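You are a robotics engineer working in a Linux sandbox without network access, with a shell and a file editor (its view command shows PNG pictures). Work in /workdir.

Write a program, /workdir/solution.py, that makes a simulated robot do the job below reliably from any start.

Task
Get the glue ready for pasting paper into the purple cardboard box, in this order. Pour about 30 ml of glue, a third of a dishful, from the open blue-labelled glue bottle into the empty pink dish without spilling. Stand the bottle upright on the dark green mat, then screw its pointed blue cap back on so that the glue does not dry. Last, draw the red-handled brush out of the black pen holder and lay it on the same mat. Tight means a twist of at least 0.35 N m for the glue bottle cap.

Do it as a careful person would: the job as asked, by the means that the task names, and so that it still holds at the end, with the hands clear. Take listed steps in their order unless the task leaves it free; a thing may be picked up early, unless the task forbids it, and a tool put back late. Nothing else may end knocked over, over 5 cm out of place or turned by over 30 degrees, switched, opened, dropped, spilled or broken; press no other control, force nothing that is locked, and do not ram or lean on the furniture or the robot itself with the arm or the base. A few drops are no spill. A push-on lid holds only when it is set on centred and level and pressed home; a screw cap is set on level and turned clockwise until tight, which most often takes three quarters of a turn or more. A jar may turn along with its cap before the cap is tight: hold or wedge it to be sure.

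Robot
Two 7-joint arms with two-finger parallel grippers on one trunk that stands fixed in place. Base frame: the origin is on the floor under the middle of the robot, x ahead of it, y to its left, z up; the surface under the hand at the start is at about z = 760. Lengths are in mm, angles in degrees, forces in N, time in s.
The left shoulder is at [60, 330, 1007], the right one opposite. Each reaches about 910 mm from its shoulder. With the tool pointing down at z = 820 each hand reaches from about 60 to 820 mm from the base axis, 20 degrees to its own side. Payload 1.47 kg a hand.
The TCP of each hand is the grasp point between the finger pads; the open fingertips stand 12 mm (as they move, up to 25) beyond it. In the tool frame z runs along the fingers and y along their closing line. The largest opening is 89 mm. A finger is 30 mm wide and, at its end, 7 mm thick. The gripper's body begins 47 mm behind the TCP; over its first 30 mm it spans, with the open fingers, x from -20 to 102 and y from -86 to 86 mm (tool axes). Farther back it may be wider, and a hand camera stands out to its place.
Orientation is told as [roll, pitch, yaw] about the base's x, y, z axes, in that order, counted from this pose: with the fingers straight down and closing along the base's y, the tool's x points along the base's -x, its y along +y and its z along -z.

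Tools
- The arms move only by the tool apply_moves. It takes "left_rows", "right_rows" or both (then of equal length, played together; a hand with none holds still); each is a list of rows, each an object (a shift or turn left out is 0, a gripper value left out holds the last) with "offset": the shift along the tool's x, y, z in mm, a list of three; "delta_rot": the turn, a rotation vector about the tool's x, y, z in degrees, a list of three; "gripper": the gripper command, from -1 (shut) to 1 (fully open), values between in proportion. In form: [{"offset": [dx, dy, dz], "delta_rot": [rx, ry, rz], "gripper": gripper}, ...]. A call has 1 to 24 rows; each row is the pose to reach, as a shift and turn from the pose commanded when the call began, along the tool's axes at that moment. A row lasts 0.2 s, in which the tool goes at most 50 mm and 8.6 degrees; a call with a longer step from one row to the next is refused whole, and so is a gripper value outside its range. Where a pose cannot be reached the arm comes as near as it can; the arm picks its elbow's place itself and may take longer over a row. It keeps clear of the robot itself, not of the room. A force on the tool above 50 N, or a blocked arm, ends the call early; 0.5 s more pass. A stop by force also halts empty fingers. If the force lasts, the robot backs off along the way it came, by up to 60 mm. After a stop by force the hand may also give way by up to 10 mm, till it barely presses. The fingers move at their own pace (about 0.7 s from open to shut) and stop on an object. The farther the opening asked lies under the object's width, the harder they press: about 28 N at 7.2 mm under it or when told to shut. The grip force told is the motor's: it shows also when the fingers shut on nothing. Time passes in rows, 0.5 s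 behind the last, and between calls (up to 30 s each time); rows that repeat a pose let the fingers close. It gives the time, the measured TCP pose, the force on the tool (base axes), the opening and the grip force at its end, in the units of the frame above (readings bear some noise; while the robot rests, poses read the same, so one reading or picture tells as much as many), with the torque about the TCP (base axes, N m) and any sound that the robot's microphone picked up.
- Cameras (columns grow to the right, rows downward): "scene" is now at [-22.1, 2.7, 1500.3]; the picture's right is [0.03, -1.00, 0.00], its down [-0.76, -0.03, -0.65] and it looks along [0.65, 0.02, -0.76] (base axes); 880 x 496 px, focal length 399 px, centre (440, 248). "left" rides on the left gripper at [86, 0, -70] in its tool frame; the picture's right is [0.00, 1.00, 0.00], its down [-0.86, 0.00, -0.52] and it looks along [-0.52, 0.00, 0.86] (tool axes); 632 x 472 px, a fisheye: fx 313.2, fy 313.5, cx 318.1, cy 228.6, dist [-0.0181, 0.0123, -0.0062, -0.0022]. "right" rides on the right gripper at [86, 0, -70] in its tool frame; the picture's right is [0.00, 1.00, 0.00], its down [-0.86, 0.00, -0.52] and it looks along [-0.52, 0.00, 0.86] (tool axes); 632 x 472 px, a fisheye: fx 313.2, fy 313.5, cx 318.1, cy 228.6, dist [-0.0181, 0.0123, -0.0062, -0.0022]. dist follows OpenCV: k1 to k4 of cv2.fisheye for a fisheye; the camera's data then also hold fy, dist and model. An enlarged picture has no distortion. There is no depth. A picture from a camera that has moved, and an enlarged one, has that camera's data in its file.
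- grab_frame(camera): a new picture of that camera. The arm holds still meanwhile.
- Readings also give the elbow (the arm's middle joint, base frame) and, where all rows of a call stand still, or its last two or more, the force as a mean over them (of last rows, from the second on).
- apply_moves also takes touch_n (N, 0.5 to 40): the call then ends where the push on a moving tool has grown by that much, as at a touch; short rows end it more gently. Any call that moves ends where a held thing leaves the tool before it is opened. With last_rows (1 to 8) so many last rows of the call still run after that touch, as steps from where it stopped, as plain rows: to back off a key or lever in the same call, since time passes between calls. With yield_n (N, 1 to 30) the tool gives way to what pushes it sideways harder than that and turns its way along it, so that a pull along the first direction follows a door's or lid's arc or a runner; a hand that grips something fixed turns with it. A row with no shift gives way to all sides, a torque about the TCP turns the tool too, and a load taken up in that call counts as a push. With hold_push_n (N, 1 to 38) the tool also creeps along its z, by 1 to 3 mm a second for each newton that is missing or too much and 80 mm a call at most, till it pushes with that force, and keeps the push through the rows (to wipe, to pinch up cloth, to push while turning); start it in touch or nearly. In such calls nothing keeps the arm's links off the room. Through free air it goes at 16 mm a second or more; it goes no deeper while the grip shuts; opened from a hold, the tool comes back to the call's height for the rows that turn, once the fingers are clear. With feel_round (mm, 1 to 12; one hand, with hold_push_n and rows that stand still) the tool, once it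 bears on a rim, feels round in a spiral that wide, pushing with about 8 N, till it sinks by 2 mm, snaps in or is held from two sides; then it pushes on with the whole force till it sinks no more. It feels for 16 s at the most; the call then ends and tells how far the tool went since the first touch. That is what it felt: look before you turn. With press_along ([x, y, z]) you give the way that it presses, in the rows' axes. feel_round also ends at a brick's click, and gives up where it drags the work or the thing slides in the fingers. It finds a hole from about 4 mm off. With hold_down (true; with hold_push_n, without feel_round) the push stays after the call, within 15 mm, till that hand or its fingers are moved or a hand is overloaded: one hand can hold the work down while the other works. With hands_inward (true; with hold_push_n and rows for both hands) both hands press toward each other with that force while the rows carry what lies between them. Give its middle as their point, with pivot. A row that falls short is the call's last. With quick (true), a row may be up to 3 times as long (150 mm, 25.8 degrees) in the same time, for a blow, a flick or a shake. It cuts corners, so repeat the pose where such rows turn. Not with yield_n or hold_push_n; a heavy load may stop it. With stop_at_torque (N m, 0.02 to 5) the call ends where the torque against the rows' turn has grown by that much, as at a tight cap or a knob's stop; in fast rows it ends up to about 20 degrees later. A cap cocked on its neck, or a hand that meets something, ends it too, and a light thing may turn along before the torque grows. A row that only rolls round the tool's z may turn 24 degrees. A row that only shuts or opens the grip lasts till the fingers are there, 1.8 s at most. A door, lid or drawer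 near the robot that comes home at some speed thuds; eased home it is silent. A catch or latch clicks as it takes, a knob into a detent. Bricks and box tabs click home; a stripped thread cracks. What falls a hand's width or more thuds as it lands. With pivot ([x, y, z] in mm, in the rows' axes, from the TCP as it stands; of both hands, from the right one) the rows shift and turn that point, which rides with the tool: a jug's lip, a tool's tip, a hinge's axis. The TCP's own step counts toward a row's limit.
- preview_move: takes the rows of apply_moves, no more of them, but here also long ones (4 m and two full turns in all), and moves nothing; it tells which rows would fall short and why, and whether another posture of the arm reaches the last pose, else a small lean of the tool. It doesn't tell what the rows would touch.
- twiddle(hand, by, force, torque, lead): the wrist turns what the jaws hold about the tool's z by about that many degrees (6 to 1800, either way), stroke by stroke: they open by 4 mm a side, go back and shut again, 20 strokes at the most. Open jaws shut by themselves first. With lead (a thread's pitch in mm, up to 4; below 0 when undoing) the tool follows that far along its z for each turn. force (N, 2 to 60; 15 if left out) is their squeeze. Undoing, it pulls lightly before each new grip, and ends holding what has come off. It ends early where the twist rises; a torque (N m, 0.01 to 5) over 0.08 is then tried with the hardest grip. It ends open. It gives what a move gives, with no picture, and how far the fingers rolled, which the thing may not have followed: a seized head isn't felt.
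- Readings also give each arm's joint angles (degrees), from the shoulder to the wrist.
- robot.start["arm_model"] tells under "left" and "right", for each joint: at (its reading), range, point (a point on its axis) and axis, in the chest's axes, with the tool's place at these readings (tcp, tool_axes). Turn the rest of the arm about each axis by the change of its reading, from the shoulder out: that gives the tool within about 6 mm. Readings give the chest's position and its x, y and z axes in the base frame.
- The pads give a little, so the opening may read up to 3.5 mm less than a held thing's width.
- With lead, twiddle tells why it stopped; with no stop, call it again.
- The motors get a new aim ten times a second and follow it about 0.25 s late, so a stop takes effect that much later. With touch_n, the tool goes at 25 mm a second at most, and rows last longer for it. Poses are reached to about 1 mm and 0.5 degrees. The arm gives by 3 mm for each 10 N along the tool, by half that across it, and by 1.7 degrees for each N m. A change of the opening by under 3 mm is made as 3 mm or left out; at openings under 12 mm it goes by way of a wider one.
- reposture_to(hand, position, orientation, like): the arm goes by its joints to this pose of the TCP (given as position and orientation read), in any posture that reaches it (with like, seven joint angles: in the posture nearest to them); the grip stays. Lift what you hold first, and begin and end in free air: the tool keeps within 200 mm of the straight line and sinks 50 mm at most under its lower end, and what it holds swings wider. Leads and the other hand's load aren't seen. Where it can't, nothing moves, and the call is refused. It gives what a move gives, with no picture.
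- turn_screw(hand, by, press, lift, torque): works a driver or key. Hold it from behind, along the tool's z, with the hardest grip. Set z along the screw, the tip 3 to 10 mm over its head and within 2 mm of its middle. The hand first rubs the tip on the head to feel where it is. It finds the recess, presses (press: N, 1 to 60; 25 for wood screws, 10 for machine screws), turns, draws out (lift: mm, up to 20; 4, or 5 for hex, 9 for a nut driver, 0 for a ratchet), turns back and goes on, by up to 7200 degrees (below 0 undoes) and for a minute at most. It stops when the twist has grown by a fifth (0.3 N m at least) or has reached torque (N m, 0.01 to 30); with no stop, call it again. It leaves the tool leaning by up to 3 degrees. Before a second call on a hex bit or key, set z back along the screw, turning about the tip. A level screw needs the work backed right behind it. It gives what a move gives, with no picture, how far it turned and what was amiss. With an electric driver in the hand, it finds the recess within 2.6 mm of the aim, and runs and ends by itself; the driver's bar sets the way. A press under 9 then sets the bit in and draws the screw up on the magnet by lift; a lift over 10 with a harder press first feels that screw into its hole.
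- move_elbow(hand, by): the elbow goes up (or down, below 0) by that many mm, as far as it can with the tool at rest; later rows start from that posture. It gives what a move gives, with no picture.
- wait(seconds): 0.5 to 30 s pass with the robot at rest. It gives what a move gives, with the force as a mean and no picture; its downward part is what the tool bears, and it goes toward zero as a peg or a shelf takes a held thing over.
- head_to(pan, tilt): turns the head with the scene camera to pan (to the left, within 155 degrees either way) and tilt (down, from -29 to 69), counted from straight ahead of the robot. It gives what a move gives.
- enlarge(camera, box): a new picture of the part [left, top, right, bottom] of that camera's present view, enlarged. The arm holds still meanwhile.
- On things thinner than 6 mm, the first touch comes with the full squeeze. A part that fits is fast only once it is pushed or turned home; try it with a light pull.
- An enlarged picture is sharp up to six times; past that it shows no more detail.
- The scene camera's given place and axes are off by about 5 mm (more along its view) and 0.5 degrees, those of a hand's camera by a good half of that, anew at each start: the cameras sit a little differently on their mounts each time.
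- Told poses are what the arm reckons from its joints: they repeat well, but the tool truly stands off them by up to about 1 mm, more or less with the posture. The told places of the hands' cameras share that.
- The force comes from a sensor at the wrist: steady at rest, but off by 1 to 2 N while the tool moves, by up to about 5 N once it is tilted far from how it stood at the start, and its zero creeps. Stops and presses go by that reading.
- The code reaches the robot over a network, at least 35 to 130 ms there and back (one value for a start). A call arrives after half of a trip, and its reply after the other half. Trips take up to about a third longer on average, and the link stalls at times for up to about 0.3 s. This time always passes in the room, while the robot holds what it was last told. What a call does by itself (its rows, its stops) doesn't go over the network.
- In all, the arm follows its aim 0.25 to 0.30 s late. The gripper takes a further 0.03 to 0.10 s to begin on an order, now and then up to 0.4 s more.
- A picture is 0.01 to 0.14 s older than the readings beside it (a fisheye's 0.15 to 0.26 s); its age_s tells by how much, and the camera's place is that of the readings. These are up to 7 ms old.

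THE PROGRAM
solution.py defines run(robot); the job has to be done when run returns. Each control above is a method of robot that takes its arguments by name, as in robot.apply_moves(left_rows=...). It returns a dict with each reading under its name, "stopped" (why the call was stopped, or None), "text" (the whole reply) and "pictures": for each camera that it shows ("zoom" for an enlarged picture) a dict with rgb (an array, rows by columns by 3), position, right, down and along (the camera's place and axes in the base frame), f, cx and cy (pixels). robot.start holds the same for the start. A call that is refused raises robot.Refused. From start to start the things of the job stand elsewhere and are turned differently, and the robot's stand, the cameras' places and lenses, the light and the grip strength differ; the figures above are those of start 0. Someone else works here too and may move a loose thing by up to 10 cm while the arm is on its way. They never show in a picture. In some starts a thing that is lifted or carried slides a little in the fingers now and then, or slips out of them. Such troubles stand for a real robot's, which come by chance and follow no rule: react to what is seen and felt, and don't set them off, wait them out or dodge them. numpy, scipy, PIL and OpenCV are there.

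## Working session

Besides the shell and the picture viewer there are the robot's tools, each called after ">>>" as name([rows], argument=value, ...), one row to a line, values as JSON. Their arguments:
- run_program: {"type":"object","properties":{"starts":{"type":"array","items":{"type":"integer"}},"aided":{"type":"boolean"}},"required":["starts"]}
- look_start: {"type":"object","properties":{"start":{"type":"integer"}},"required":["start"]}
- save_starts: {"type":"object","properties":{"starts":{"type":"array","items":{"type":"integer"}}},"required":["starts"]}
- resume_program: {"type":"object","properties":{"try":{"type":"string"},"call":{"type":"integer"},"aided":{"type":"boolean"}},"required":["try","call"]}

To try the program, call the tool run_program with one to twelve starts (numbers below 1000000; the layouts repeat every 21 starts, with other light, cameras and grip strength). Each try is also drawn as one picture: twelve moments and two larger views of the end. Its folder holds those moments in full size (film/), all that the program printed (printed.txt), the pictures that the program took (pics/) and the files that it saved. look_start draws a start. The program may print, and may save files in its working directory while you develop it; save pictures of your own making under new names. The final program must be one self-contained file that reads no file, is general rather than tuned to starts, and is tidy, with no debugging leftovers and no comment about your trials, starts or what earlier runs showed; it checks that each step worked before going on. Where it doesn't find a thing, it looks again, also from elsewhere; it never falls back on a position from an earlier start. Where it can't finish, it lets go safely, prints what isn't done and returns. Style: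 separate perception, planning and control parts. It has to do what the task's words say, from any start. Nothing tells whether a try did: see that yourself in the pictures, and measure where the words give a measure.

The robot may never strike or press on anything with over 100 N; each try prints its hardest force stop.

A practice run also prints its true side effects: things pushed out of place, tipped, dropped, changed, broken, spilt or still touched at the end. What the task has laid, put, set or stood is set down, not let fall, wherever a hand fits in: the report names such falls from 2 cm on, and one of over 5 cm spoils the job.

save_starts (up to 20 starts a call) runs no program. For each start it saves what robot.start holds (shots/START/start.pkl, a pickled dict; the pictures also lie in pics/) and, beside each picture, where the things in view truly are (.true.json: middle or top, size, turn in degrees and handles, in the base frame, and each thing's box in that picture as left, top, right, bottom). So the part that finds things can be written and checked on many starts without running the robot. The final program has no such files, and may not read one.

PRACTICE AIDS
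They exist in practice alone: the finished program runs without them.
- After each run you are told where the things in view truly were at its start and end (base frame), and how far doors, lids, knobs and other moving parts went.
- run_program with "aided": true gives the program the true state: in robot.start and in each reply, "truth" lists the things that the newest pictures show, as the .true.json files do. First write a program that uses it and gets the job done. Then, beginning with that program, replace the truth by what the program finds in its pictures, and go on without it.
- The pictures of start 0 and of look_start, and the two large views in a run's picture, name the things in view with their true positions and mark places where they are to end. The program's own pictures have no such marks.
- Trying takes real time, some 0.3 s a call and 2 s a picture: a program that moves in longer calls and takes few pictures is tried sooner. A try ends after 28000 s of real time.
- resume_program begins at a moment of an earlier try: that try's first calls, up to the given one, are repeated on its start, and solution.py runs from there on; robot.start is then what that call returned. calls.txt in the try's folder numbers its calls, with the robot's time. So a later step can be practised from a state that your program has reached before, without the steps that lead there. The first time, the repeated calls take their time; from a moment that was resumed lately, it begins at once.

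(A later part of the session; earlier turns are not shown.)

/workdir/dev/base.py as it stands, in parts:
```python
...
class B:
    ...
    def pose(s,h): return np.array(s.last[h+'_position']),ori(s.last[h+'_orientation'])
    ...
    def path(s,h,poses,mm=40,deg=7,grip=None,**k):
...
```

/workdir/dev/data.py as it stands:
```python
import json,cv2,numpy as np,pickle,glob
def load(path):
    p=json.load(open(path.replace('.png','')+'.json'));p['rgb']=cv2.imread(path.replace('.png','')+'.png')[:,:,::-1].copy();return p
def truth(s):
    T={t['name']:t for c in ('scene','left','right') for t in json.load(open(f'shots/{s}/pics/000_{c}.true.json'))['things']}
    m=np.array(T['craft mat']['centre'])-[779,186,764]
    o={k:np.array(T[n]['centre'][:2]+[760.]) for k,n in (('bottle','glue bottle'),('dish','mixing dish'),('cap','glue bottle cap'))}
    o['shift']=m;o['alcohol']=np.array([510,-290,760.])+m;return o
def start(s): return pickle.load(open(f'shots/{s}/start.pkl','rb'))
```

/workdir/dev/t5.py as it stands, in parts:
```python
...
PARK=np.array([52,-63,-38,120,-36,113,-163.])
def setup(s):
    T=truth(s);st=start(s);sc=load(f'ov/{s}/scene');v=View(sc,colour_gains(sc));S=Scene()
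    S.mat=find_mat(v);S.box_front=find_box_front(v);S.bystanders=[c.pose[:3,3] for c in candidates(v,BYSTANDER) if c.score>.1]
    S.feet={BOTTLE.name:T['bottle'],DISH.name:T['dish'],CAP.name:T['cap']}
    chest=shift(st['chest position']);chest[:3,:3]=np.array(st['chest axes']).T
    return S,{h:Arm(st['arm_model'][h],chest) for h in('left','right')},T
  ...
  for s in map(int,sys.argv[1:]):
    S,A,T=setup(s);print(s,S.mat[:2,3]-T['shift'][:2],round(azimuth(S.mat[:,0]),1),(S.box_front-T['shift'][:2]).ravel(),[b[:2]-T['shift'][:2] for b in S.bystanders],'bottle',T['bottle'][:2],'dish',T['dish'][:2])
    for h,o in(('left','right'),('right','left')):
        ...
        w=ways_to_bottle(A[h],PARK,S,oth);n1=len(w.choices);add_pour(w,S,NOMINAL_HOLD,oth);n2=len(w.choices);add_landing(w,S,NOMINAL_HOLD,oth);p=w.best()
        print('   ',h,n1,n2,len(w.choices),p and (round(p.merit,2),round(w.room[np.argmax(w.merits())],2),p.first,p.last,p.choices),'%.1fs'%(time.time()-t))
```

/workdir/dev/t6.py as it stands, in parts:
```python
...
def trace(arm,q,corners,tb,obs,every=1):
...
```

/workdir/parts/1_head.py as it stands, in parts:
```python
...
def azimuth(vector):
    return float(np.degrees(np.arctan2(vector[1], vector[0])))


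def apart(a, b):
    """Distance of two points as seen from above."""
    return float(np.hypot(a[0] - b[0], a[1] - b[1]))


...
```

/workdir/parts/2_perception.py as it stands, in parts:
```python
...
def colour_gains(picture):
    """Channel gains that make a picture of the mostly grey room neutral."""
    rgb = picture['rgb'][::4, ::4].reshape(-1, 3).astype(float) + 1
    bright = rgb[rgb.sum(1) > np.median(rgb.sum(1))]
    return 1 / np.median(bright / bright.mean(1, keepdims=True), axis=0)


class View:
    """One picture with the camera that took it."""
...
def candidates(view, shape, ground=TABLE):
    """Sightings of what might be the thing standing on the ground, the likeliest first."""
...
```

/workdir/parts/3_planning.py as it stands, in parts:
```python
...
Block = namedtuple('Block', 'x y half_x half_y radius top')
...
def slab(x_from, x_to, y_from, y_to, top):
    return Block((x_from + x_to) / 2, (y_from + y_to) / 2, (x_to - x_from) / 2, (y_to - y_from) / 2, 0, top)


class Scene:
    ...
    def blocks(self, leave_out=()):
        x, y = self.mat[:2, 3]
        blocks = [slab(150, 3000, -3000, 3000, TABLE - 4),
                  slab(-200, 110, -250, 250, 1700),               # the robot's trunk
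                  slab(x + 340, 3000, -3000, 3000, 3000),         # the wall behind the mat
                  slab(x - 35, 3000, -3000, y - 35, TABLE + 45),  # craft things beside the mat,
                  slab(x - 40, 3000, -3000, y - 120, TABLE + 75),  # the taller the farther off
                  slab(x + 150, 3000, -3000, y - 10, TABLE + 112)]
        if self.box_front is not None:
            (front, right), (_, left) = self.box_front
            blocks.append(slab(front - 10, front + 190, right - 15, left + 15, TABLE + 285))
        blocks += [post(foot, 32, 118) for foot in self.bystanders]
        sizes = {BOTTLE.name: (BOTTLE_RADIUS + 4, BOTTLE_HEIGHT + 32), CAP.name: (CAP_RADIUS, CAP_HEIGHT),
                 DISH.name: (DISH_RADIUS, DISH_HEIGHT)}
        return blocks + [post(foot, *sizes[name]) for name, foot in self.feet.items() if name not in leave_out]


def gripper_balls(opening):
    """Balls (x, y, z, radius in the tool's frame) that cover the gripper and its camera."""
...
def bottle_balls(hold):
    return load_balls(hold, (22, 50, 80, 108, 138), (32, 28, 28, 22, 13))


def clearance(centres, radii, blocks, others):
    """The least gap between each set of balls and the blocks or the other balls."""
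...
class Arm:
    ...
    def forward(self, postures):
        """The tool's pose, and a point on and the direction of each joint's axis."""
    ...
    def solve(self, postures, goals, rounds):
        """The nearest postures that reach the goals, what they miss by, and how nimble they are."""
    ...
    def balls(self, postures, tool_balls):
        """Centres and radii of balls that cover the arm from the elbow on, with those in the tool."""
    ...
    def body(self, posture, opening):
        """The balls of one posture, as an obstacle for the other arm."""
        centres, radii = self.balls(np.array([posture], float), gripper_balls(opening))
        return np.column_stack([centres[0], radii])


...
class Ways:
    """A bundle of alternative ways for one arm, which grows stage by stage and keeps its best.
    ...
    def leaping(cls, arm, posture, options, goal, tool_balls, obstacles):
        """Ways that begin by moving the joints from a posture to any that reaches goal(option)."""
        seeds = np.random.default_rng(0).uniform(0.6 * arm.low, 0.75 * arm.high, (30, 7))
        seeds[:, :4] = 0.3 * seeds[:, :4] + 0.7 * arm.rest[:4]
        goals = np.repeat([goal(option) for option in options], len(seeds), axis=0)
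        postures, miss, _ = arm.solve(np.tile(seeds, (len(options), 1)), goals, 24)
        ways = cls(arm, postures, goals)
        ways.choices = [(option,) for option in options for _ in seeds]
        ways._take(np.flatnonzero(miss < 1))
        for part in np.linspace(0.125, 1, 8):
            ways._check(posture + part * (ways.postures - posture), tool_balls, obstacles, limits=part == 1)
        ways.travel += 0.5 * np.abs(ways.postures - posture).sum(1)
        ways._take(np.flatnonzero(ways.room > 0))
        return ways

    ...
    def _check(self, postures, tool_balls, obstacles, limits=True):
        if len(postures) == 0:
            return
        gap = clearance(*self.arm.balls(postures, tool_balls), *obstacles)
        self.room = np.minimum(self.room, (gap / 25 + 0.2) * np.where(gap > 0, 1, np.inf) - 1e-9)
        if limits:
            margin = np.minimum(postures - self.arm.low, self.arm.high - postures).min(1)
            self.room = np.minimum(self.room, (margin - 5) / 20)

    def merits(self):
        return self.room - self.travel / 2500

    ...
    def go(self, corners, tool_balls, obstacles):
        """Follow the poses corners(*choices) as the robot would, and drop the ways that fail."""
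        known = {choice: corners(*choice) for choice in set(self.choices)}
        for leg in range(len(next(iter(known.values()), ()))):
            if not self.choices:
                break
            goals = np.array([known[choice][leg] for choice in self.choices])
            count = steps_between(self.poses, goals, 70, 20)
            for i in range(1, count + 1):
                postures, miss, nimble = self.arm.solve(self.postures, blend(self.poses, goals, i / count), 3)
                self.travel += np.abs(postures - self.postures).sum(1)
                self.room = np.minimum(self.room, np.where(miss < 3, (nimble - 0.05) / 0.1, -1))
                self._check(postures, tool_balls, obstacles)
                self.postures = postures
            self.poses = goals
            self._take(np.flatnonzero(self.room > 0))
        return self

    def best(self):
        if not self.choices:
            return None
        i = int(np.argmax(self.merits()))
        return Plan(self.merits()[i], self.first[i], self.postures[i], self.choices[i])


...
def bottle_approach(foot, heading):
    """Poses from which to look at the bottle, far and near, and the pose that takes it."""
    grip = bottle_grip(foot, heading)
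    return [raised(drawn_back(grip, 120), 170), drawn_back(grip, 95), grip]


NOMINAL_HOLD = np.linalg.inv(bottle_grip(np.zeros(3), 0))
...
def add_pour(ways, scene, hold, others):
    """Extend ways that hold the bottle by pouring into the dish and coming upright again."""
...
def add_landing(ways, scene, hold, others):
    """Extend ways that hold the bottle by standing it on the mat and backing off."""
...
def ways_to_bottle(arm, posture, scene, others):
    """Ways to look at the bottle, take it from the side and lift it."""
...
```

```bash
cd /workdir && python3 - <<'E'
s=open('parts/3_planning.py').read()
s=s.replace('''        seeds = np.random.default_rng(0).uniform(0.6 * arm.low, 0.75 * arm.high, (30, 7))
        seeds[:, :4] = 0.3 * seeds[:, :4] + 0.7 * arm.rest[:4]
''','''        spread = np.random.default_rng(0).uniform(-1, 1, (36, 7))
        seeds = (40, -15, -20, 115, 0, 30, 0) + spread * (70, 65, 70, 30, 90, 80, 130)
''')
s=s.replace("(22, 50, 80, 108, 138), (32, 28, 28, 22, 13)","(24, 50, 80, 108, 138), (29, 28, 28, 22, 13)")
s=s.replace("self.room = np.minimum(self.room, (gap / 25 + 0.2) * np.where(gap > 0, 1, np.inf) - 1e-9)","self.room = np.minimum(self.room, np.where(gap > 0, gap / 25 + 0.2, -1))")
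s=s.replace("(nimble - 0.05) / 0.1","(nimble - 0.08) / 0.2")
open('parts/3_planning.py','w').write(s)
s=open('dev/t5.py').read()
s=s.replace("if c.score>.1]","if c.score>.1 and (c.pose[1,3]<S.mat[1,3] or c.pose[0,3]<S.mat[0,3]-25)]")
s=s.replace("print(s,S.mat[:2,3]-T['shift'][:2],round(azimuth(S.mat[:,0]),1),(S.box_front-T['shift'][:2]).ravel(),[b[:2]-T['shift'][:2] for b in S.bystanders],","print(s,S.mat[:2,3]-T['shift'][:2],round(azimuth(S.mat[:,0]),1),(S.box_front-T['shift'][:2]).ravel(),len(S.bystanders),min(round(apart(b,T['alcohol'])) for b in S.bystanders),")
s=s.replace("(round(p.merit,2),round(w.room[np.argmax(w.merits())],2),p.first,p.last,p.choices)","'%.2f %.2f %s %s'%(p.merit,w.room[np.argmax(w.merits())],p.first,p.choices)")
open('dev/t5.py','w').write(s)
E
(python3 dev/t5.py $(seq 0 10) > /tmp/a.txt & python3 dev/t5.py $(seq 11 20) > /tmp/b.txt; wait); cat /tmp/a.txt /tmp/b.txt
```

```text
0 [620. -36.] 0.1 [746. 221. 746. 340.] 3 4 bottle [530.  39.] dish [304. 167.]
    left 88 275 329 0.40 0.92 [102. -75. -84. 125. -16.  47. -70.] (-90, (-80, -1), -60) 4.3s
    right 39 12 14 -0.26 0.22 [ 107.  -80.  -76.  153. -127.   40.   62.] (45, (20, 1), 30) 1.5s
1 [627. -29.] -0.1 [750. 231. 750. 351.] 2 4 bottle [421. 162.] dish [369.   6.]
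    left 103 250 379 0.28 0.86 [126. -80. -86.  78. -16. 111. -93.] (-135, (-40, -1), -60) 4.5s
    right 26 66 68 -0.28 0.26 [ 122.  -57.  -88.  139. -111.    2.   46.] (75, (0, 1), 30) 1.6s
2 [623. -27.] -0.1 [753. 231. 753. 349.] 1 5 bottle [ 344. -155.] dish [240. 110.]
    left 38 79 160 0.30 0.88 [134. -81. -84. 120. -23.  51. -66.] (-120, (-80, -1), -60) 1.9s
    right 61 35 57 0.04 0.57 [ 77. -94. -76. 134. -21.  81. -71.] (105, (-180, -1), 60) 2.2s
3 [623. -32.] 0.1 [752. 226. 752. 344.] 1 6 bottle [ 298. -124.] dish [338.   7.]
    left 47 137 264 0.14 0.77 [112. -80. -80. 150. -34.  31. -49.] (-105, (160, 1), -60) 2.6s
    right 81 186 216 0.10 0.62 [141. -83. -81.  83. -18. 121. -94.] (165, (-180, -1), 60) 3.6s
4 [613. -25.] 0.0 [738. 234. 738. 354.] 2 9 bottle [530.  72.] dish [345.  93.]
    left 91 200 383 0.40 0.92 [ 98. -77. -84. 123. -16.  51. -71.] (-90, (-60, -1), -60) 4.1s
    right 29 12 17 -0.44 0.05 [ 114.  -73.  -76.  149. -130.   41.   71.] (45, (0, 1), 15) 1.3s
5 [623. -28.] 0.1 [750. 230. 750. 346.] 2 2 bottle [459.  71.] dish [402. 230.]
    left 111 665 332 0.45 0.92 [141. -78. -90.  68. -13. 106. -93.] (-135, (-80, -1), -60) 5.2s
    right 58 1 1 -0.44 0.28 [ -8.   8.  13. 137. -90. -57.  39.] (75, (20, 1), 45) 1.9s
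6 [598. -36.] 0.1 [718. 218. 718. 333.] 1 21 bottle [ 291. -107.] dish [358.  81.]
    left 47 133 338 0.31 0.84 [136. -81. -83. 114. -17.  68. -76.] (-135, (-60, -1), -60) 2.8s
    right 61 62 101 -0.02 0.62 [ 70. -92. -75. 148. -18.  73. -70.] (105, (-160, -1), 60) 2.5s
7 [598. -31.] -0.0 [716. 222. 716. 340.] 2 26 bottle [560.  40.] dish [463. 258.]
    left 93 584 392 0.42 0.92 [107. -73. -87. 118. -13.  48. -73.] (-90, (-60, -1), -60) 4.6s
    right 33 2 2 -0.35 0.31 [-13.   9.  18. 137. -78. -48.  37.] (60, (20, 1), 45) 1.2s
8 [611. -21.] 0.1 [738. 237. 738. 353.] 2 20 bottle [ 356. -182.] dish [304. 189.]
    left 24 148 264 0.10 0.61 [140. -80. -85. 115. -23.  50. -67.] (-120, (-120, -1), -60) 2.1s
    right 78 8 7 -0.41 0.13 [ 95. -91. -77. 113. -20.  96. -79.] (120, (-180, -1), 60) 2.5s
9 [605. -39.] 0.0 [732. 217. 732. 332.] 4 15 bottle [547. -12.] dish [450. 193.]
    left 92 525 338 0.39 0.92 [112. -82. -84. 121. -29.  44. -60.] (-90, (-60, -1), -60) 4.7s
    right 74 7 8 -0.34 0.23 [ -21.   50.   38.   65.   32.   96. -111.] (120, (-180, -1), 60) 2.6s
10 [627. -32.] -0.1 [756. 227. 756. 345.] 2 1 bottle [ 445. -259.] dish [318. 225.]
    left 0 0 0 None 0.2s
    right 1 0 0 None 0.3s
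11 [612. -20.] 0.0 [738. 235. 738. 351.] 3 20 bottle [530.  45.] dish [360. -47.]
    left 89 171 302 0.18 0.75 [103. -87. -81. 123. -31.  52. -60.] (-90, (160, 1), -60) 4.3s
    right 43 104 125 -0.08 0.62 [103. -51. -68. 155.  33. -15. -79.] (60, (-160, -1), 60) 2.4s
12 [616. -27.] 0.1 [738. 231. 738. 347.] 1 7 bottle [526.  16.] dish [369.  24.]
    left 105 261 253 0.30 0.84 [105. -86. -82. 125. -31.  47. -58.] (-90, (-40, -1), -60) 4.5s
    right 81 196 227 0.10 0.62 [110. -88. -82. 125. -38.  45. -52.] (90, (-180, -1), 60) 3.5s
13 [597. -24.] -0.0 [720. 228. 720. 345.] 2 24 bottle [587.   4.] dish [ 327. -116.]
    left 86 56 160 0.10 0.60 [117. -88. -82. 111. -35.  52. -58.] (-90, (-180, 1), -60) 3.2s
    right 50 116 137 -0.19 0.48 [102. -54. -89. 145. -44.  -4. -22.] (60, (-180, -1), 60) 2.6s
14 [626. -32.] 0.0 [755. 227. 755. 348.] 2 0 bottle [287. -83.] dish [321. 267.]
    left 53 307 298 0.42 0.91 [149. -77. -87.  94. -12.  87. -87.] (-150, (-100, -1), -60) 2.9s
    right 71 0 0 None 2.1s
15 [626. -31.] 0.1 [753. 228. 753. 343.] 3 2 bottle [398. -35.] dish [358. 275.]
    left 71 513 334 0.43 0.92 [140. -79. -86.  89. -14.  87. -85.] (-135, (-100, -1), -60) 3.8s
    right 63 2 3 -0.29 0.41 [ -15.   -1.    0.  149. -104.  -69.   34.] (75, (20, 1), 45) 2.1s
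16 [620. -31.] 0.1 [745. 227. 745. 346.] 3 2 bottle [410.   9.] dish [370. 146.]
    left 79 305 385 0.40 0.92 [103. -87. -80. 130. -25.  58. -66.] (-105, (-60, -1), -60) 4.1s
    right 67 17 17 -0.37 0.18 [ 94. -96. -80. 147. -47.  45. -42.] (90, (20, 1), 30) 2.4s
17 [622. -28.] 0.1 [745. 232. 745. 351.] 3 6 bottle [311. -28.] dish [422. 147.]
    left 66 268 426 0.36 0.86 [144. -77. -87.  92. -12.  94. -89.] (-150, (-60, -1), -60) 3.5s
    right 64 12 12 -0.17 0.45 [  57.  -46.  -65.  159. -140.  -36.   68.] (75, (20, 1), 30) 2.3s
18 [615. -22.] 0.0 [744. 236. 744. 352.] 1 21 bottle [ 311. -204.] dish [411. 193.]
    left 17 135 234 -0.14 0.41 [140. -79. -85. 122. -24.  43. -63.] (-120, (-100, -1), -60) 1.8s
    right 65 7 11 -0.48 0.14 [ 68. -94. -75. 134. -18.  89. -75.] (105, (-180, -1), 60) 2.1s
19 [617. -26.] 0.0 [748. 234. 748. 350.] 2 13 bottle [411. -95.] dish [283. 154.]
    left 60 217 290 0.38 0.92 [132. -82. -84. 108. -21.  64. -72.] (-120, (-80, -1), -60) 3.3s
    right 50 14 11 -0.10 0.46 [ 78. -93. -77. 144. -30.  58. -59.] (90, (-180, -1), 60) 1.9s
20 [610. -45.] -0.1 [738. 212. 738. 331.] 2 15 bottle [433.  61.] dish [329.  22.]
    left 88 150 351 0.21 0.72 [117. -83. -82. 103. -18.  83. -80.] (-120, (160, 1), -60) 4.0s
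    right 53 86 144 0.05 0.62 [ 132.  -53. -101.  104.   14.   68.  -99.] (120, (-160, -1), 60) 2.5s
```

```bash
cd /workdir && cat > dev/t7.py <<'E'
import sys;sys.path.insert(0,'dev')
from t5 import *
for s in range(21):
    T=truth(s);sc=load(f'ov/{s}/scene');v=View(sc,colour_gains(sc))
    print(s,[(round(c.score,2),(c.pose[:2,3]-T['shift'][:2]).astype(int).tolist()) for c in candidates(v,BYSTANDER)])
E
python3 dev/t7.py | sed 's/np.float64//g'
```

```text
0 [((0.66), [823, -495]), ((0.4), [506, -292]), ((0.36), [731, 282]), ((0.2), [633, -502])]
1 [((0.71), [842, -554]), ((0.34), [506, -288]), ((0.29), [732, 272])]
2 [((0.44), [736, 287]), ((0.43), [511, -285])]
3 [((0.51), [734, 288]), ((0.39), [504, -287])]
4 [((0.71), [836, -540]), ((0.43), [503, -283]), ((0.35), [716, 277]), ((0.35), [716, 277])]
5 [((0.71), [849, -557]), ((0.36), [507, -290]), ((0.35), [727, 278])]
6 [((0.41), [702, 278]), ((0.38), [489, -294])]
7 [((0.71), [810, -540]), ((0.35), [698, 269]), ((0.34), [484, -286])]
8 [((0.71), [827, -537]), ((0.34), [497, -274]), ((0.32), [719, 290])]
9 [((0.72), [827, -560]), ((0.41), [495, -291]), ((0.35), [713, 274]), ((0.2), [619, -498]), ((0.2), [618, -498])]
10 [((0.7), [841, -560]), ((0.34), [739, 303]), ((0.24), [509, -290])]
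11 [((0.64), [806, -477]), ((0.39), [498, -273]), ((0.36), [722, 294]), ((0.18), [620, -474])]
12 [((0.41), [504, -286]), ((0.35), [722, 295])]
13 [((0.72), [816, -539]), ((0.44), [703, 292]), ((0.41), [488, -278])]
14 [((0.37), [509, -290]), ((0.32), [737, 282]), ((0.16), [634, -503])]
15 [((0.64), [829, -497]), ((0.46), [736, 279]), ((0.36), [510, -287]), ((0.19), [640, -493])]
16 [((0.72), [850, -550]), ((0.46), [724, 278]), ((0.4), [508, -289]), ((0.2), [638, -497])]
17 [((0.66), [826, -493]), ((0.4), [505, -286]), ((0.38), [729, 276]), ((0.24), [635, -495])]
18 [((0.55), [727, 303]), ((0.38), [494, -275])]
19 [((0.71), [822, -542]), ((0.41), [502, -279]), ((0.38), [733, 299])]
20 [((0.43), [498, -299]), ((0.39), [722, 261]), ((0.21), [622, -504])]
```

```bash
cd /workdir && cat > dev/t8.py <<'E'
import sys;sys.path.insert(0,'dev')
from t6 import *
S,A,T=setup(10);foot=T['bottle']
for h,o in(('left','right'),('right','left')):
    oth=A[o].body(PARK,89);e=gripper_balls(89)
    w=Ways.leaping(A[h],PARK,range(-180,180,15),lambda hd:bottle_approach(foot,hd)[0],e,Obstacles(S.blocks(),oth))
    from collections import Counter
    print(h,sorted(Counter(w.choices).items()))
    for hd in((-90,-75,-60) if h=='left' else (0,30,60,90,120,150)):
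        I=[i for i,c in enumerate(w.choices) if c==(hd,)]
        if I: i=max(I,key=lambda i:w.merits()[i]);print(hd,w.room[i]);trace(A[h],w.first[i],bottle_approach(foot,hd)[1:],e,Obstacles(S.blocks([BOTTLE.name]),oth))
print(S.blocks([BOTTLE.name])[7:])
E
python3 dev/t8.py | sed 's/np.float64//g'
```

```text
left [((-120,), 5), ((-105,), 7), ((-90,), 10), ((-75,), 10), ((-60,), 4)]
-90 1.0
   leg 0 [ 159.  -75. -116.  121.  -39.   -8.  -47.] nimble 0.28 margin 16 miss 0.0 (16, 'block', 10, 'ball', 7)
   leg 1 [ 175.  -76. -119.  106.  -34.   -9.  -45.] nimble 0.28 margin 0 miss 32.1 (18, 'block', 10, 'ball', 7)
-75 1.0
   leg 0 [ 165.  -76. -107.  132.   12.  -37.  -86.] nimble 0.32 margin 10 miss 0.0 (15, 'block', 10, 'ball', 7)
   leg 1 [ 175.  -76. -109.  112.   17.  -32.  -87.] nimble 0.34 margin 0 miss 89.5 (21, 'block', 4, 'ball', 12)
-60 1.0
   leg 0 [ 168.  -55. -115.  124. -169.   34.  121.] nimble 0.30 margin 6 miss 0.0 (22, 'block', 10, 'ball', 7)
   leg 1 [ 175.  -64. -118.  103. -162.   29.  109.] nimble 0.33 margin 0 miss 82.4 (31, 'block', 10, 'ball', 8)
right [((30,), 3), ((45,), 18), ((60,), 21), ((75,), 17), ((90,), 20), ((105,), 19), ((120,), 20), ((135,), 22)]
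30 0.530922302346616
   leg 0 [  43.  -73. -125.  165. -157.   -0.   37.] nimble 0.20 margin 11 miss 0.0 (53, 'block', 0, 'ball', 21)
   leg 1 [  62.  -93. -120.  159. -155.   22.   40.] nimble 0.31 margin 17 miss 0.0 (10, 'block', 8, 'ball', 7)
60 1.0
   leg 0 [  53.  -53.  -99.  160.   21.   30. -122.] nimble 0.35 margin 20 miss 0.0 (27, 'block', 8, 'ball', 7)
   leg 1 [  74.  -63.  -99.  161.   27.    8. -120.] nimble 0.36 margin 20 miss 0.0 (-15, 'block', 8, 'ball', 9)
90 1.0
   leg 0 [  78.  -71. -106.  128.  -11.   62. -105.] nimble 0.43 margin 45 miss 0.0 (-25, 'block', 8, 'ball', 7)
   leg 1 [  83.  -71. -105.  138.  -11.   46. -100.] nimble 0.45 margin 43 miss 0.0 (-39, 'block', 8, 'ball', 10)
120 1.0
   leg 0 [ 106. -100.  -90.   91.  -36.  103.  -96.] nimble 0.35 margin 16 miss 0.0 (-11, 'block', 8, 'ball', 7)
   leg 1 [ 100. -103.  -92.  111.  -38.   91.  -88.] nimble 0.40 margin 13 miss 0.0 (-41, 'block', 8, 'ball', 17)
[Block(x=(841.2209550070993), y=(-609.6143333281016), half_x=0, half_y=0, radius=32, top=(878.0)), Block(x=(509.49882831563974), y=(-339.0893132666592), half_x=0, half_y=0, radius=32, top=(878.0)), Block(x=(318.0), y=(225.0), half_x=0, half_y=0, radius=40.0, top=(795.0)), Block(x=(380.0), y=(-180.0), half_x=0, half_y=0, radius=14.0, top=(802.0))]
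```

```bash
cd /workdir && cat > dev/t8.py <<'E'
import sys;sys.path.insert(0,'dev')
from t6 import *
S,A,T=setup(10);foot=T['bottle']
print(np.round(A['left'].axes[0]*100),np.round(A['right'].axes[0]*100))
for h,o,hd in(('left','right',-60),('left','right',-75),('right','left',15),('right','left',30)):
    arm=A[h];oth=A[o].body(PARK,89);e=gripper_balls(89)
    seeds=(40, -15, -20, 115, 0, 30, 0)+np.random.default_rng(1).uniform(-1,1,(200,7))*(70, 65, 70, 30, 90, 80, 130)
    g=np.array([bottle_approach(foot,hd)[2]]*200);q,miss,nim=arm.solve(seeds,g,24);ok=miss<1;q=q[ok]
    m=np.minimum(q-arm.low,arm.high-q).min(1);gap=clearance(*arm.balls(q,e),S.blocks([BOTTLE.name]),oth)
    print(h,hd,ok.sum())
    k=np.flatnonzero((m>8));k=k[np.argsort(q[k,2])]
    for i in k[::max(1,len(k)//12)]: print('  ',q[i],round(m[i]),round(gap[i]),arm.forward(q[i:i+1])[1][0,3])
E
python3 dev/t8.py | sed 's/np.float64//g'
```

```text
[   0.    0. -100.] [  0.   0. 100.]
left -60 141
   [121.  90. -79. 108. 159.  47. -81.] 16 -226 [-46.  52. 997.]
   [ 104.   55.  -54.  104.  158.   33. -121.] 17 -145 [  37.   69. 1148.]
   [  90.   45.  -37.  102.  161.   28. -140.] 14 -92 [  90.   93. 1185.]
   [  82.   41.  -27.  101.  164.   26. -149.] 11 -65 [ 117.  107. 1196.]
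   [  73.   39.  -18.  101.  166.   25. -158.] 9 -42 [ 140.  120. 1202.]
   [ 54.  48.   1. 111.  -7. -45.   1.] 50 7 [ 210.  125. 1162.]
   [ 44.  49.  15. 111.  -2. -44. -12.] 51 7 [ 235.  144. 1159.]
   [ 34.  52.  28. 111.   4. -44. -26.] 51 7 [ 261.  163. 1150.]
   [ 30.  54.  34. 111.   6. -45. -33.] 50 7 [ 273.  172. 1143.]
   [ 25.  58.  42. 111.  10. -45. -42.] 50 7 [ 289.  185. 1130.]
   [ 18.  65.  54. 110.  15. -47. -58.] 48 7 [ 312.  203. 1103.]
   [-85. -73. 117. 106. -23. -56.  70.] 39 -103 [  79.   40. 1071.]
   [-97. -57. 140. 109. -19. -50.  42.] 35 -55 [ 127.   68. 1132.]
left -75 150
   [ 111.   75.  -72.  109.  153.   63. -103.] 22 -178 [   4.   44. 1069.]
   [  94.   50.  -48.  106.  142.   48. -125.] 33 -100 [  82.   82. 1170.]
   [ 68.  58. -33.  99. -41. -57.  44.] 38 5 [ 187.   87. 1123.]
   [  73.   40.  -23.  103.  139.   37. -140.] 35 -38 [ 144.  120. 1200.]
   [ 51.  52.  -9. 102. -42. -48.  25.] 47 19 [ 231.  130. 1146.]
   [ 47.  52.  -4. 103. -42. -46.  21.] 49 19 [ 240.  139. 1148.]
   [ 41.  51.   5. 104. -40. -43.  14.] 52 19 [ 255.  155. 1149.]
   [ 36.  52.  11. 105. -39. -41.   9.] 54 19 [ 265.  167. 1148.]
   [ 25.  54.  26. 108. -33. -36.  -7.] 59 19 [ 289.  195. 1141.]
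   [ 19.  57.  36. 109. -26. -33. -21.] 61 19 [ 305.  215. 1131.]
   [ 14.  60.  44. 111. -19. -32. -32.] 58 19 [ 316.  229. 1121.]
   [  4.  73.  66. 111.  11. -31. -76.] 45 19 [ 342.  263. 1073.]
   [ -78.  -58.  121.  107.  146.   54. -117.] 29 -134 [  48.   63. 1138.]
right 15 119
   [ 140.  -48. -139.  171.   -7.  -87.  -36.] 8 14 [ 270. -459. 1174.]
   [ 136.  -51. -135.  171.   -6.  -86.  -41.] 9 14 [ 266. -479. 1162.]
   [ 135.  -52. -134.  171.   -6.  -86.  -42.] 9 14 [ 265. -482. 1160.]
   [ 132.  -54. -132.  171.   -6.  -86.  -45.] 9 14 [ 263. -493. 1151.]
   [ 129.  -57. -129.  171.   -5.  -86.  -50.] 9 14 [ 258. -510. 1138.]
   [ 127.  -59. -128.  171.   -5.  -86.  -52.] 9 14 [ 256. -517. 1131.]
   [ 126.  -60. -127.  171.   -4.  -86.  -53.] 9 14 [ 254. -522. 1126.]
   [ 125.  -62. -125.  171.   -4.  -85.  -56.] 10 14 [ 251. -529. 1119.]
   [ 124.  -63. -125.  171.   -4.  -85.  -57.] 10 14 [ 249. -533. 1114.]
   [ 123.  -65. -123.  171.   -3.  -85.  -59.] 10 14 [ 246. -540. 1105.]
   [ 121.  -67. -122.  171.   -3.  -85.  -62.] 10 14 [ 243. -548. 1096.]
   [ 118.  -72. -119.  171.   -2.  -85.  -68.] 10 14 [ 234. -563. 1072.]
   [ 115.  -77. -117.  171.   -1.  -85.  -74.] 10 14 [ 225. -574. 1050.]
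   [ 113.  -80. -116.  171.   -0.  -85.  -78.] 10 14 [ 218. -581. 1032.]
   [ 107.  -94. -112.  171.    3.  -85.  -93.] 10 14 [ 192. -594.  966.]
   [ 106.  -97. -112.  171.    3.  -85.  -96.] 10 14 [ 187. -594.  953.]
   [-58.  65.  57. 171.  -3. -85. -60.] 10 14 [ 246. -541. 1104.]
right 30 138
   [ 135.  -38. -154.  169.  -38.  -70.  -30.] 12 10 [ 231. -465. 1210.]
   [ 115.  -47. -136.  171.  -33.  -62.  -45.] 10 10 [ 193. -531. 1181.]
   [ 111.  -49. -133.  172.  -31.  -60.  -49.] 9 10 [ 184. -544. 1173.]
   [ 106.  -53. -129.  172.  -27.  -58.  -55.] 9 10 [ 171. -561. 1158.]
   [ 104.  -55. -127.  173.  -26.  -57.  -57.] 8 10 [ 165. -568. 1151.]
   [ 103.  -56. -126.  173.  -24.  -56.  -60.] 8 10 [ 160. -574. 1145.]
   [ 102.  -57. -125.  173.  -23.  -56.  -61.] 8 10 [ 156. -578. 1141.]
   [  81. -107. -103.  172.   28.  -58. -128.] 9 10 [  70. -612.  912.]
   [ -2.  36. -11. 166. -40. -85.  -9.] 10 10 [ 272. -349. 1215.]
   [-13.  35.  -2. 167. -40. -81. -14.] 14 10 [ 264. -378. 1218.]
   [-21.  35.   5. 167. -40. -79. -18.] 14 10 [ 257. -400. 1219.]
   [-33.  35.  16. 168. -40. -75. -24.] 13 10 [ 245. -432. 1216.]
   [-65.  46.  44. 171. -33. -62. -45.] 10 10 [ 194. -530. 1182.]
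```

```bash
cd /workdir && python3 - <<'E'
s=open('parts/3_planning.py').read()
s=s.replace('''                  slab(-200, 110, -250, 250, 1700),               # the robot's trunk
''','''                  Block(-70, 0, 0, 0, 100, 1700),                 # the robot's mast
                  Block(60, 330, 0, 0, 65, 1060), Block(60, -330, 0, 0, 65, 1060),   # and shoulders
''')
open('parts/3_planning.py','w').write(s)
E
cat > dev/t9.py <<'E'
import sys;sys.path.insert(0,'dev')
from t5 import *
rng=np.random.default_rng(int(sys.argv[1]))
for s in map(int,sys.argv[2:]):
  S,A,T=setup(s)
  for rep in range(3):
    S.feet={BOTTLE.name:T['bottle'],DISH.name:T['dish'],CAP.name:T['cap']}
    if rep:
        k=(BOTTLE.name,DISH.name)[rep-1]
        while 1:
            a=rng.uniform(0,6.28);p=S.feet[k]+rng.uniform(60,100)*np.array([np.cos(a),np.sin(a),0])
            if 240<p[0]<S.mat[0,3]-35 and all(apart(p,f)>90 for n,f in list(S.feet.items())+[('a',T['alcohol'])] if n!=k): break
        S.feet[k]=p
    line=f'{s} {S.feet[BOTTLE.name][:2]} {S.feet[DISH.name][:2]}'
    for h,o in(('left','right'),('right','left')):
        oth=A[o].body(PARK,89)
        w=ways_to_bottle(A[h],PARK,S,oth);n1=len(w.choices);add_pour(w,S,NOMINAL_HOLD,oth);add_landing(w,S,NOMINAL_HOLD,oth);p=w.best()
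        line+=f' | {h[0]} {n1} '+('%.2f %s'%(w.room[np.argmax(w.merits())],p.choices) if p else 'NONE')
    print(line,flush=True)
E
(python3 dev/t9.py 0 $(seq 0 10) > /tmp/a.txt & python3 dev/t9.py 1 $(seq 11 20) > /tmp/b.txt; wait); cat /tmp/a.txt /tmp/b.txt | cut -c1-120
```

```text
0 [530.  39.] [304. 167.] | l 176 0.92 (-105, (-60, -1), -60) | r 143 0.80 (-15, (100, -1), 15)
0 [484. -15.] [304. 167.] | l 176 0.92 (-105, (-60, -1), -60) | r 111 0.78 (-15, (100, -1), 15)
0 [530.  39.] [363. 182.] | l 176 0.92 (-105, (-60, -1), -60) | r 143 0.92 (-15, (80, -1), 0)
1 [421. 162.] [369.   6.] | l 163 0.92 (-135, (-100, -1), -60) | r 136 0.92 (15, (0, -1), -15)
1 [458.  73.] [369.   6.] | l 181 0.92 (-120, (-80, -1), -60) | r 173 0.92 (-30, (0, -1), -15)
1 [421. 162.] [299. -49.] | l 163 0.92 (90, (20, 1), 45) | r 136 0.92 (15, (0, -1), -15)
2 [ 344. -155.] [240. 110.] | l 142 0.92 (-120, (-80, -1), -60) | r 92 0.62 (150, (120, 1), 60)
2 [ 250. -181.] [240. 110.] | l 125 0.92 (-135, (-80, -1), -60) | r 88 0.62 (120, (-180, -1), 60)
2 [ 344. -155.] [264.  55.] | l 142 0.92 (-135, (-100, -1), -60) | r 92 0.75 (-105, (-40, -1), -30)
3 [ 298. -124.] [338.   7.] | l 143 0.92 (-150, (-100, -1), -60) | r 119 0.63 (-90, (-20, -1), -30)
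3 [ 289. -190.] [338.   7.] | l 117 0.92 (-135, (-100, -1), -60) | r 101 0.78 (120, (-160, -1), 45)
3 [ 298. -124.] [391. -55.] | l 143 0.79 (-120, (-60, -1), -60) | r 119 0.63 (-90, (-40, -1), -30)
4 [530.  72.] [345.  93.] | l 178 0.92 (60, (40, 1), 45) | r 160 0.92 (-30, (40, -1), -15)
4 [506. 145.] [345.  93.] | l 164 0.92 (75, (40, 1), 45) | r 161 0.92 (-15, (40, -1), -15)
4 [530.  72.] [409. 104.] | l 178 0.92 (60, (40, 1), 45) | r 160 0.92 (15, (60, -1), 0)
5 [459.  71.] [402. 230.] | l 180 0.92 (-135, (-80, -1), -60) | r 184 0.85 (105, (20, 1), 45)
5 [418.  -4.] [402. 230.] | l 170 0.92 (-135, (-80, -1), -60) | r 153 0.73 (120, (20, 1), 45)
5 [459.  71.] [346. 180.] | l 180 0.91 (-120, (-80, -1), -60) | r 184 0.92 (0, (80, -1), 0)
6 [ 291. -107.] [358.  81.] | l 136 0.92 (-135, (-80, -1), -60) | r 101 0.63 (-75, (40, -1), -30)
6 [ 257. -186.] [358.  81.] | l 122 0.92 (-135, (-80, -1), -60) | r 65 0.62 (120, (-180, -1), 60)
6 [ 291. -107.] [329.  11.] | l 136 0.92 (-150, (-100, -1), -60) | r 101 0.64 (-90, (-20, -1), -30)
7 [560.  40.] [463. 258.] | l 194 0.92 (30, (40, 1), 45) | r 135 0.82 (-45, (-20, 1), 0)
7 [488.  29.] [463. 258.] | l 176 0.92 (45, (60, 1), 45) | r 145 0.72 (-45, (-20, 1), 0)
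7 [560.  40.] [368. 267.] | l 194 0.92 (-105, (-100, -1), -60) | r 135 0.92 (-30, (100, -1), 0)
8 [ 356. -182.] [304. 189.] | l 128 0.92 (-105, (-60, -1), -60) | r 112 0.52 (-60, (100, -1), 0)
8 [ 290. -214.] [304. 189.] | l 109 0.91 (-135, (-60, -1), -60) | r 103 0.61 (105, (40, 1), 60)
8 [ 356. -182.] [243. 148.] | l 128 0.82 (-120, (-80, -1), -60) | r 112 0.42 (120, (-180, -1), 60)
9 [547. -12.] [450. 193.] | l 202 0.92 (30, (40, 1), 30) | r 173 0.92 (-15, (80, -1), 0)
9 [473.  48.] [450. 193.] | l 179 0.92 (-105, (-60, -1), -60) | r 171 0.92 (-15, (80, -1), 0)
9 [547. -12.] [462. 277.] | l 202 0.92 (30, (60, 1), 30) | r 173 0.83 (-30, (-20, 1), -15)
10 [ 445. -259.] [318. 225.] | l 114 0.82 (-15, (0, 1), 45) | r 68 0.15 (-75, (-20, 1), -15)
10 [ 526. -212.] [318. 225.] | l 104 0.90 (-30, (0, 1), 45) | r 54 0.29 (-60, (-20, 1), -15)
10 [ 445. -259.] [334. 157.] | l 114 0.92 (-105, (-60, -1), -60) | r 68 0.90 (-105, (80, -1), 0)
11 [530.  45.] [360. -47.] | l 175 0.92 (-105, (-80, -1), -60) | r 158 0.92 (-30, (-40, -1), -30)
11 [432.  38.] [360. -47.] | l 157 0.92 (-120, (-80, -1), -60) | r 144 0.92 (-45, (-20, -1), -30)
11 [530.  45.] [420.  30.] | l 175 0.92 (-105, (-80, -1), -60) | r 158 0.92 (-30, (40, -1), -15)
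12 [526.  16.] [369.  24.] | l 204 0.92 (-105, (-100, -1), -60) | r 182 0.92 (-30, (20, -1), -30)
12 [497.  87.] [369.  24.] | l 197 0.92 (-120, (-100, -1), -60) | r 189 0.92 (-30, (20, -1), -30)
12 [526.  16.] [405. -44.] | l 204 0.92 (-90, (-60, -1), -60) | r 182 0.92 (-45, (-40, -1), -30)
13 [587.   4.] [ 327. -116.] | l 189 0.92 (-90, (-60, -1), -60) | r 150 0.92 (-45, (-40, -1), -15)
13 [529. -15.] [ 327. -116.] | l 195 0.92 (-90, (-60, -1), -60) | r 148 0.92 (-45, (-20, -1), -15)
13 [587.   4.] [ 329. -198.] | l 189 0.92 (-75, (-40, -1), -45) | r 150 0.92 (-45, (0, -1), -30)
14 [287. -83.] [321. 267.] | l 129 0.91 (-150, (-100, -1), -60) | r 115 0.52 (165, (40, 1), 60)
14 [243.  -3.] [321. 267.] | l 125 0.92 (-165, (-100, -1), -60) | r 118 0.62 (135, (40, 1), 60)
14 [287. -83.] [295. 341.] | l 129 0.91 (-150, (-100, -1), -60) | r 115 0.45 (90, (20, 1), 30)
15 [398. -35.] [358. 275.] | l 159 0.92 (-135, (-100, -1), -60) | r 139 0.73 (-45, (100, -1), 0)
15 [449.  22.] [358. 275.] | l 171 0.92 (-120, (-100, -1), -60) | r 162 0.73 (-15, (100, -1), 0)
15 [398. -35.] [378. 342.] | l 159 0.92 (-135, (-80, -1), -60) | r 139 0.55 (-45, (-20, 1), -30)
16 [410.   9.] [370. 146.] | l 160 0.92 (-120, (-60, -1), -60) | r 149 0.91 (-30, (60, -1), -15)
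16 [311.  18.] [370. 146.] | l 149 0.92 (-150, (-80, -1), -60) | r 122 0.77 (105, (20, 1), 0)
16 [410.   9.] [456. 125.] | l 160 0.92 (60, (40, 1), 45) | r 149 0.86 (-30, (60, -1), 0)
17 [311. -28.] [422. 147.] | l 130 0.91 (-150, (-80, -1), -60) | r 127 0.62 (150, (40, 1), 60)
17 [242. -46.] [422. 147.] | l 124 0.92 (-150, (-60, -1), -60) | r 107 0.75 (105, (120, -1), -15)
17 [311. -28.] [475. 231.] | l 130 0.92 (-150, (-60, -1), -60) | r 127 0.57 (150, (20, 1), 60)
18 [ 311. -204.] [411. 193.] | l 119 0.92 (-120, (-60, -1), -60) | r 104 0.54 (-75, (80, -1), 0)
18 [ 247. -210.] [411. 193.] | l 118 0.92 (-135, (-60, -1), -60) | r 82 0.33 (120, (40, 1), 60)
18 [ 311. -204.] [346. 129.] | l 119 0.92 (-120, (-60, -1), -60) | r 104 0.54 (-75, (60, -1), -15)
19 [411. -95.] [283. 154.] | l 168 0.92 (-120, (-60, -1), -60) | r 99 0.62 (90, (80, 1), 60)
19 [490. -75.] [283. 154.] | l 177 0.92 (-120, (-80, -1), -60) | r 102 0.61 (60, (60, 1), 60)
19 [411. -95.] [326.  86.] | l 168 0.92 (-120, (-80, -1), -60) | r 99 0.92 (-45, (60, -1), -15)
20 [433.  61.] [329.  22.] | l 160 0.92 (60, (20, 1), 45) | r 163 0.92 (-30, (-20, -1), -30)
20 [489. 135.] [329.  22.] | l 178 0.92 (75, (20, 1), 45) | r 169 0.92 (-30, (-20, -1), -30)
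20 [433.  61.] [292. -61.] | l 160 0.92 (-120, (-100, -1), -60) | r 163 0.85 (-30, (0, -1), -30)
```

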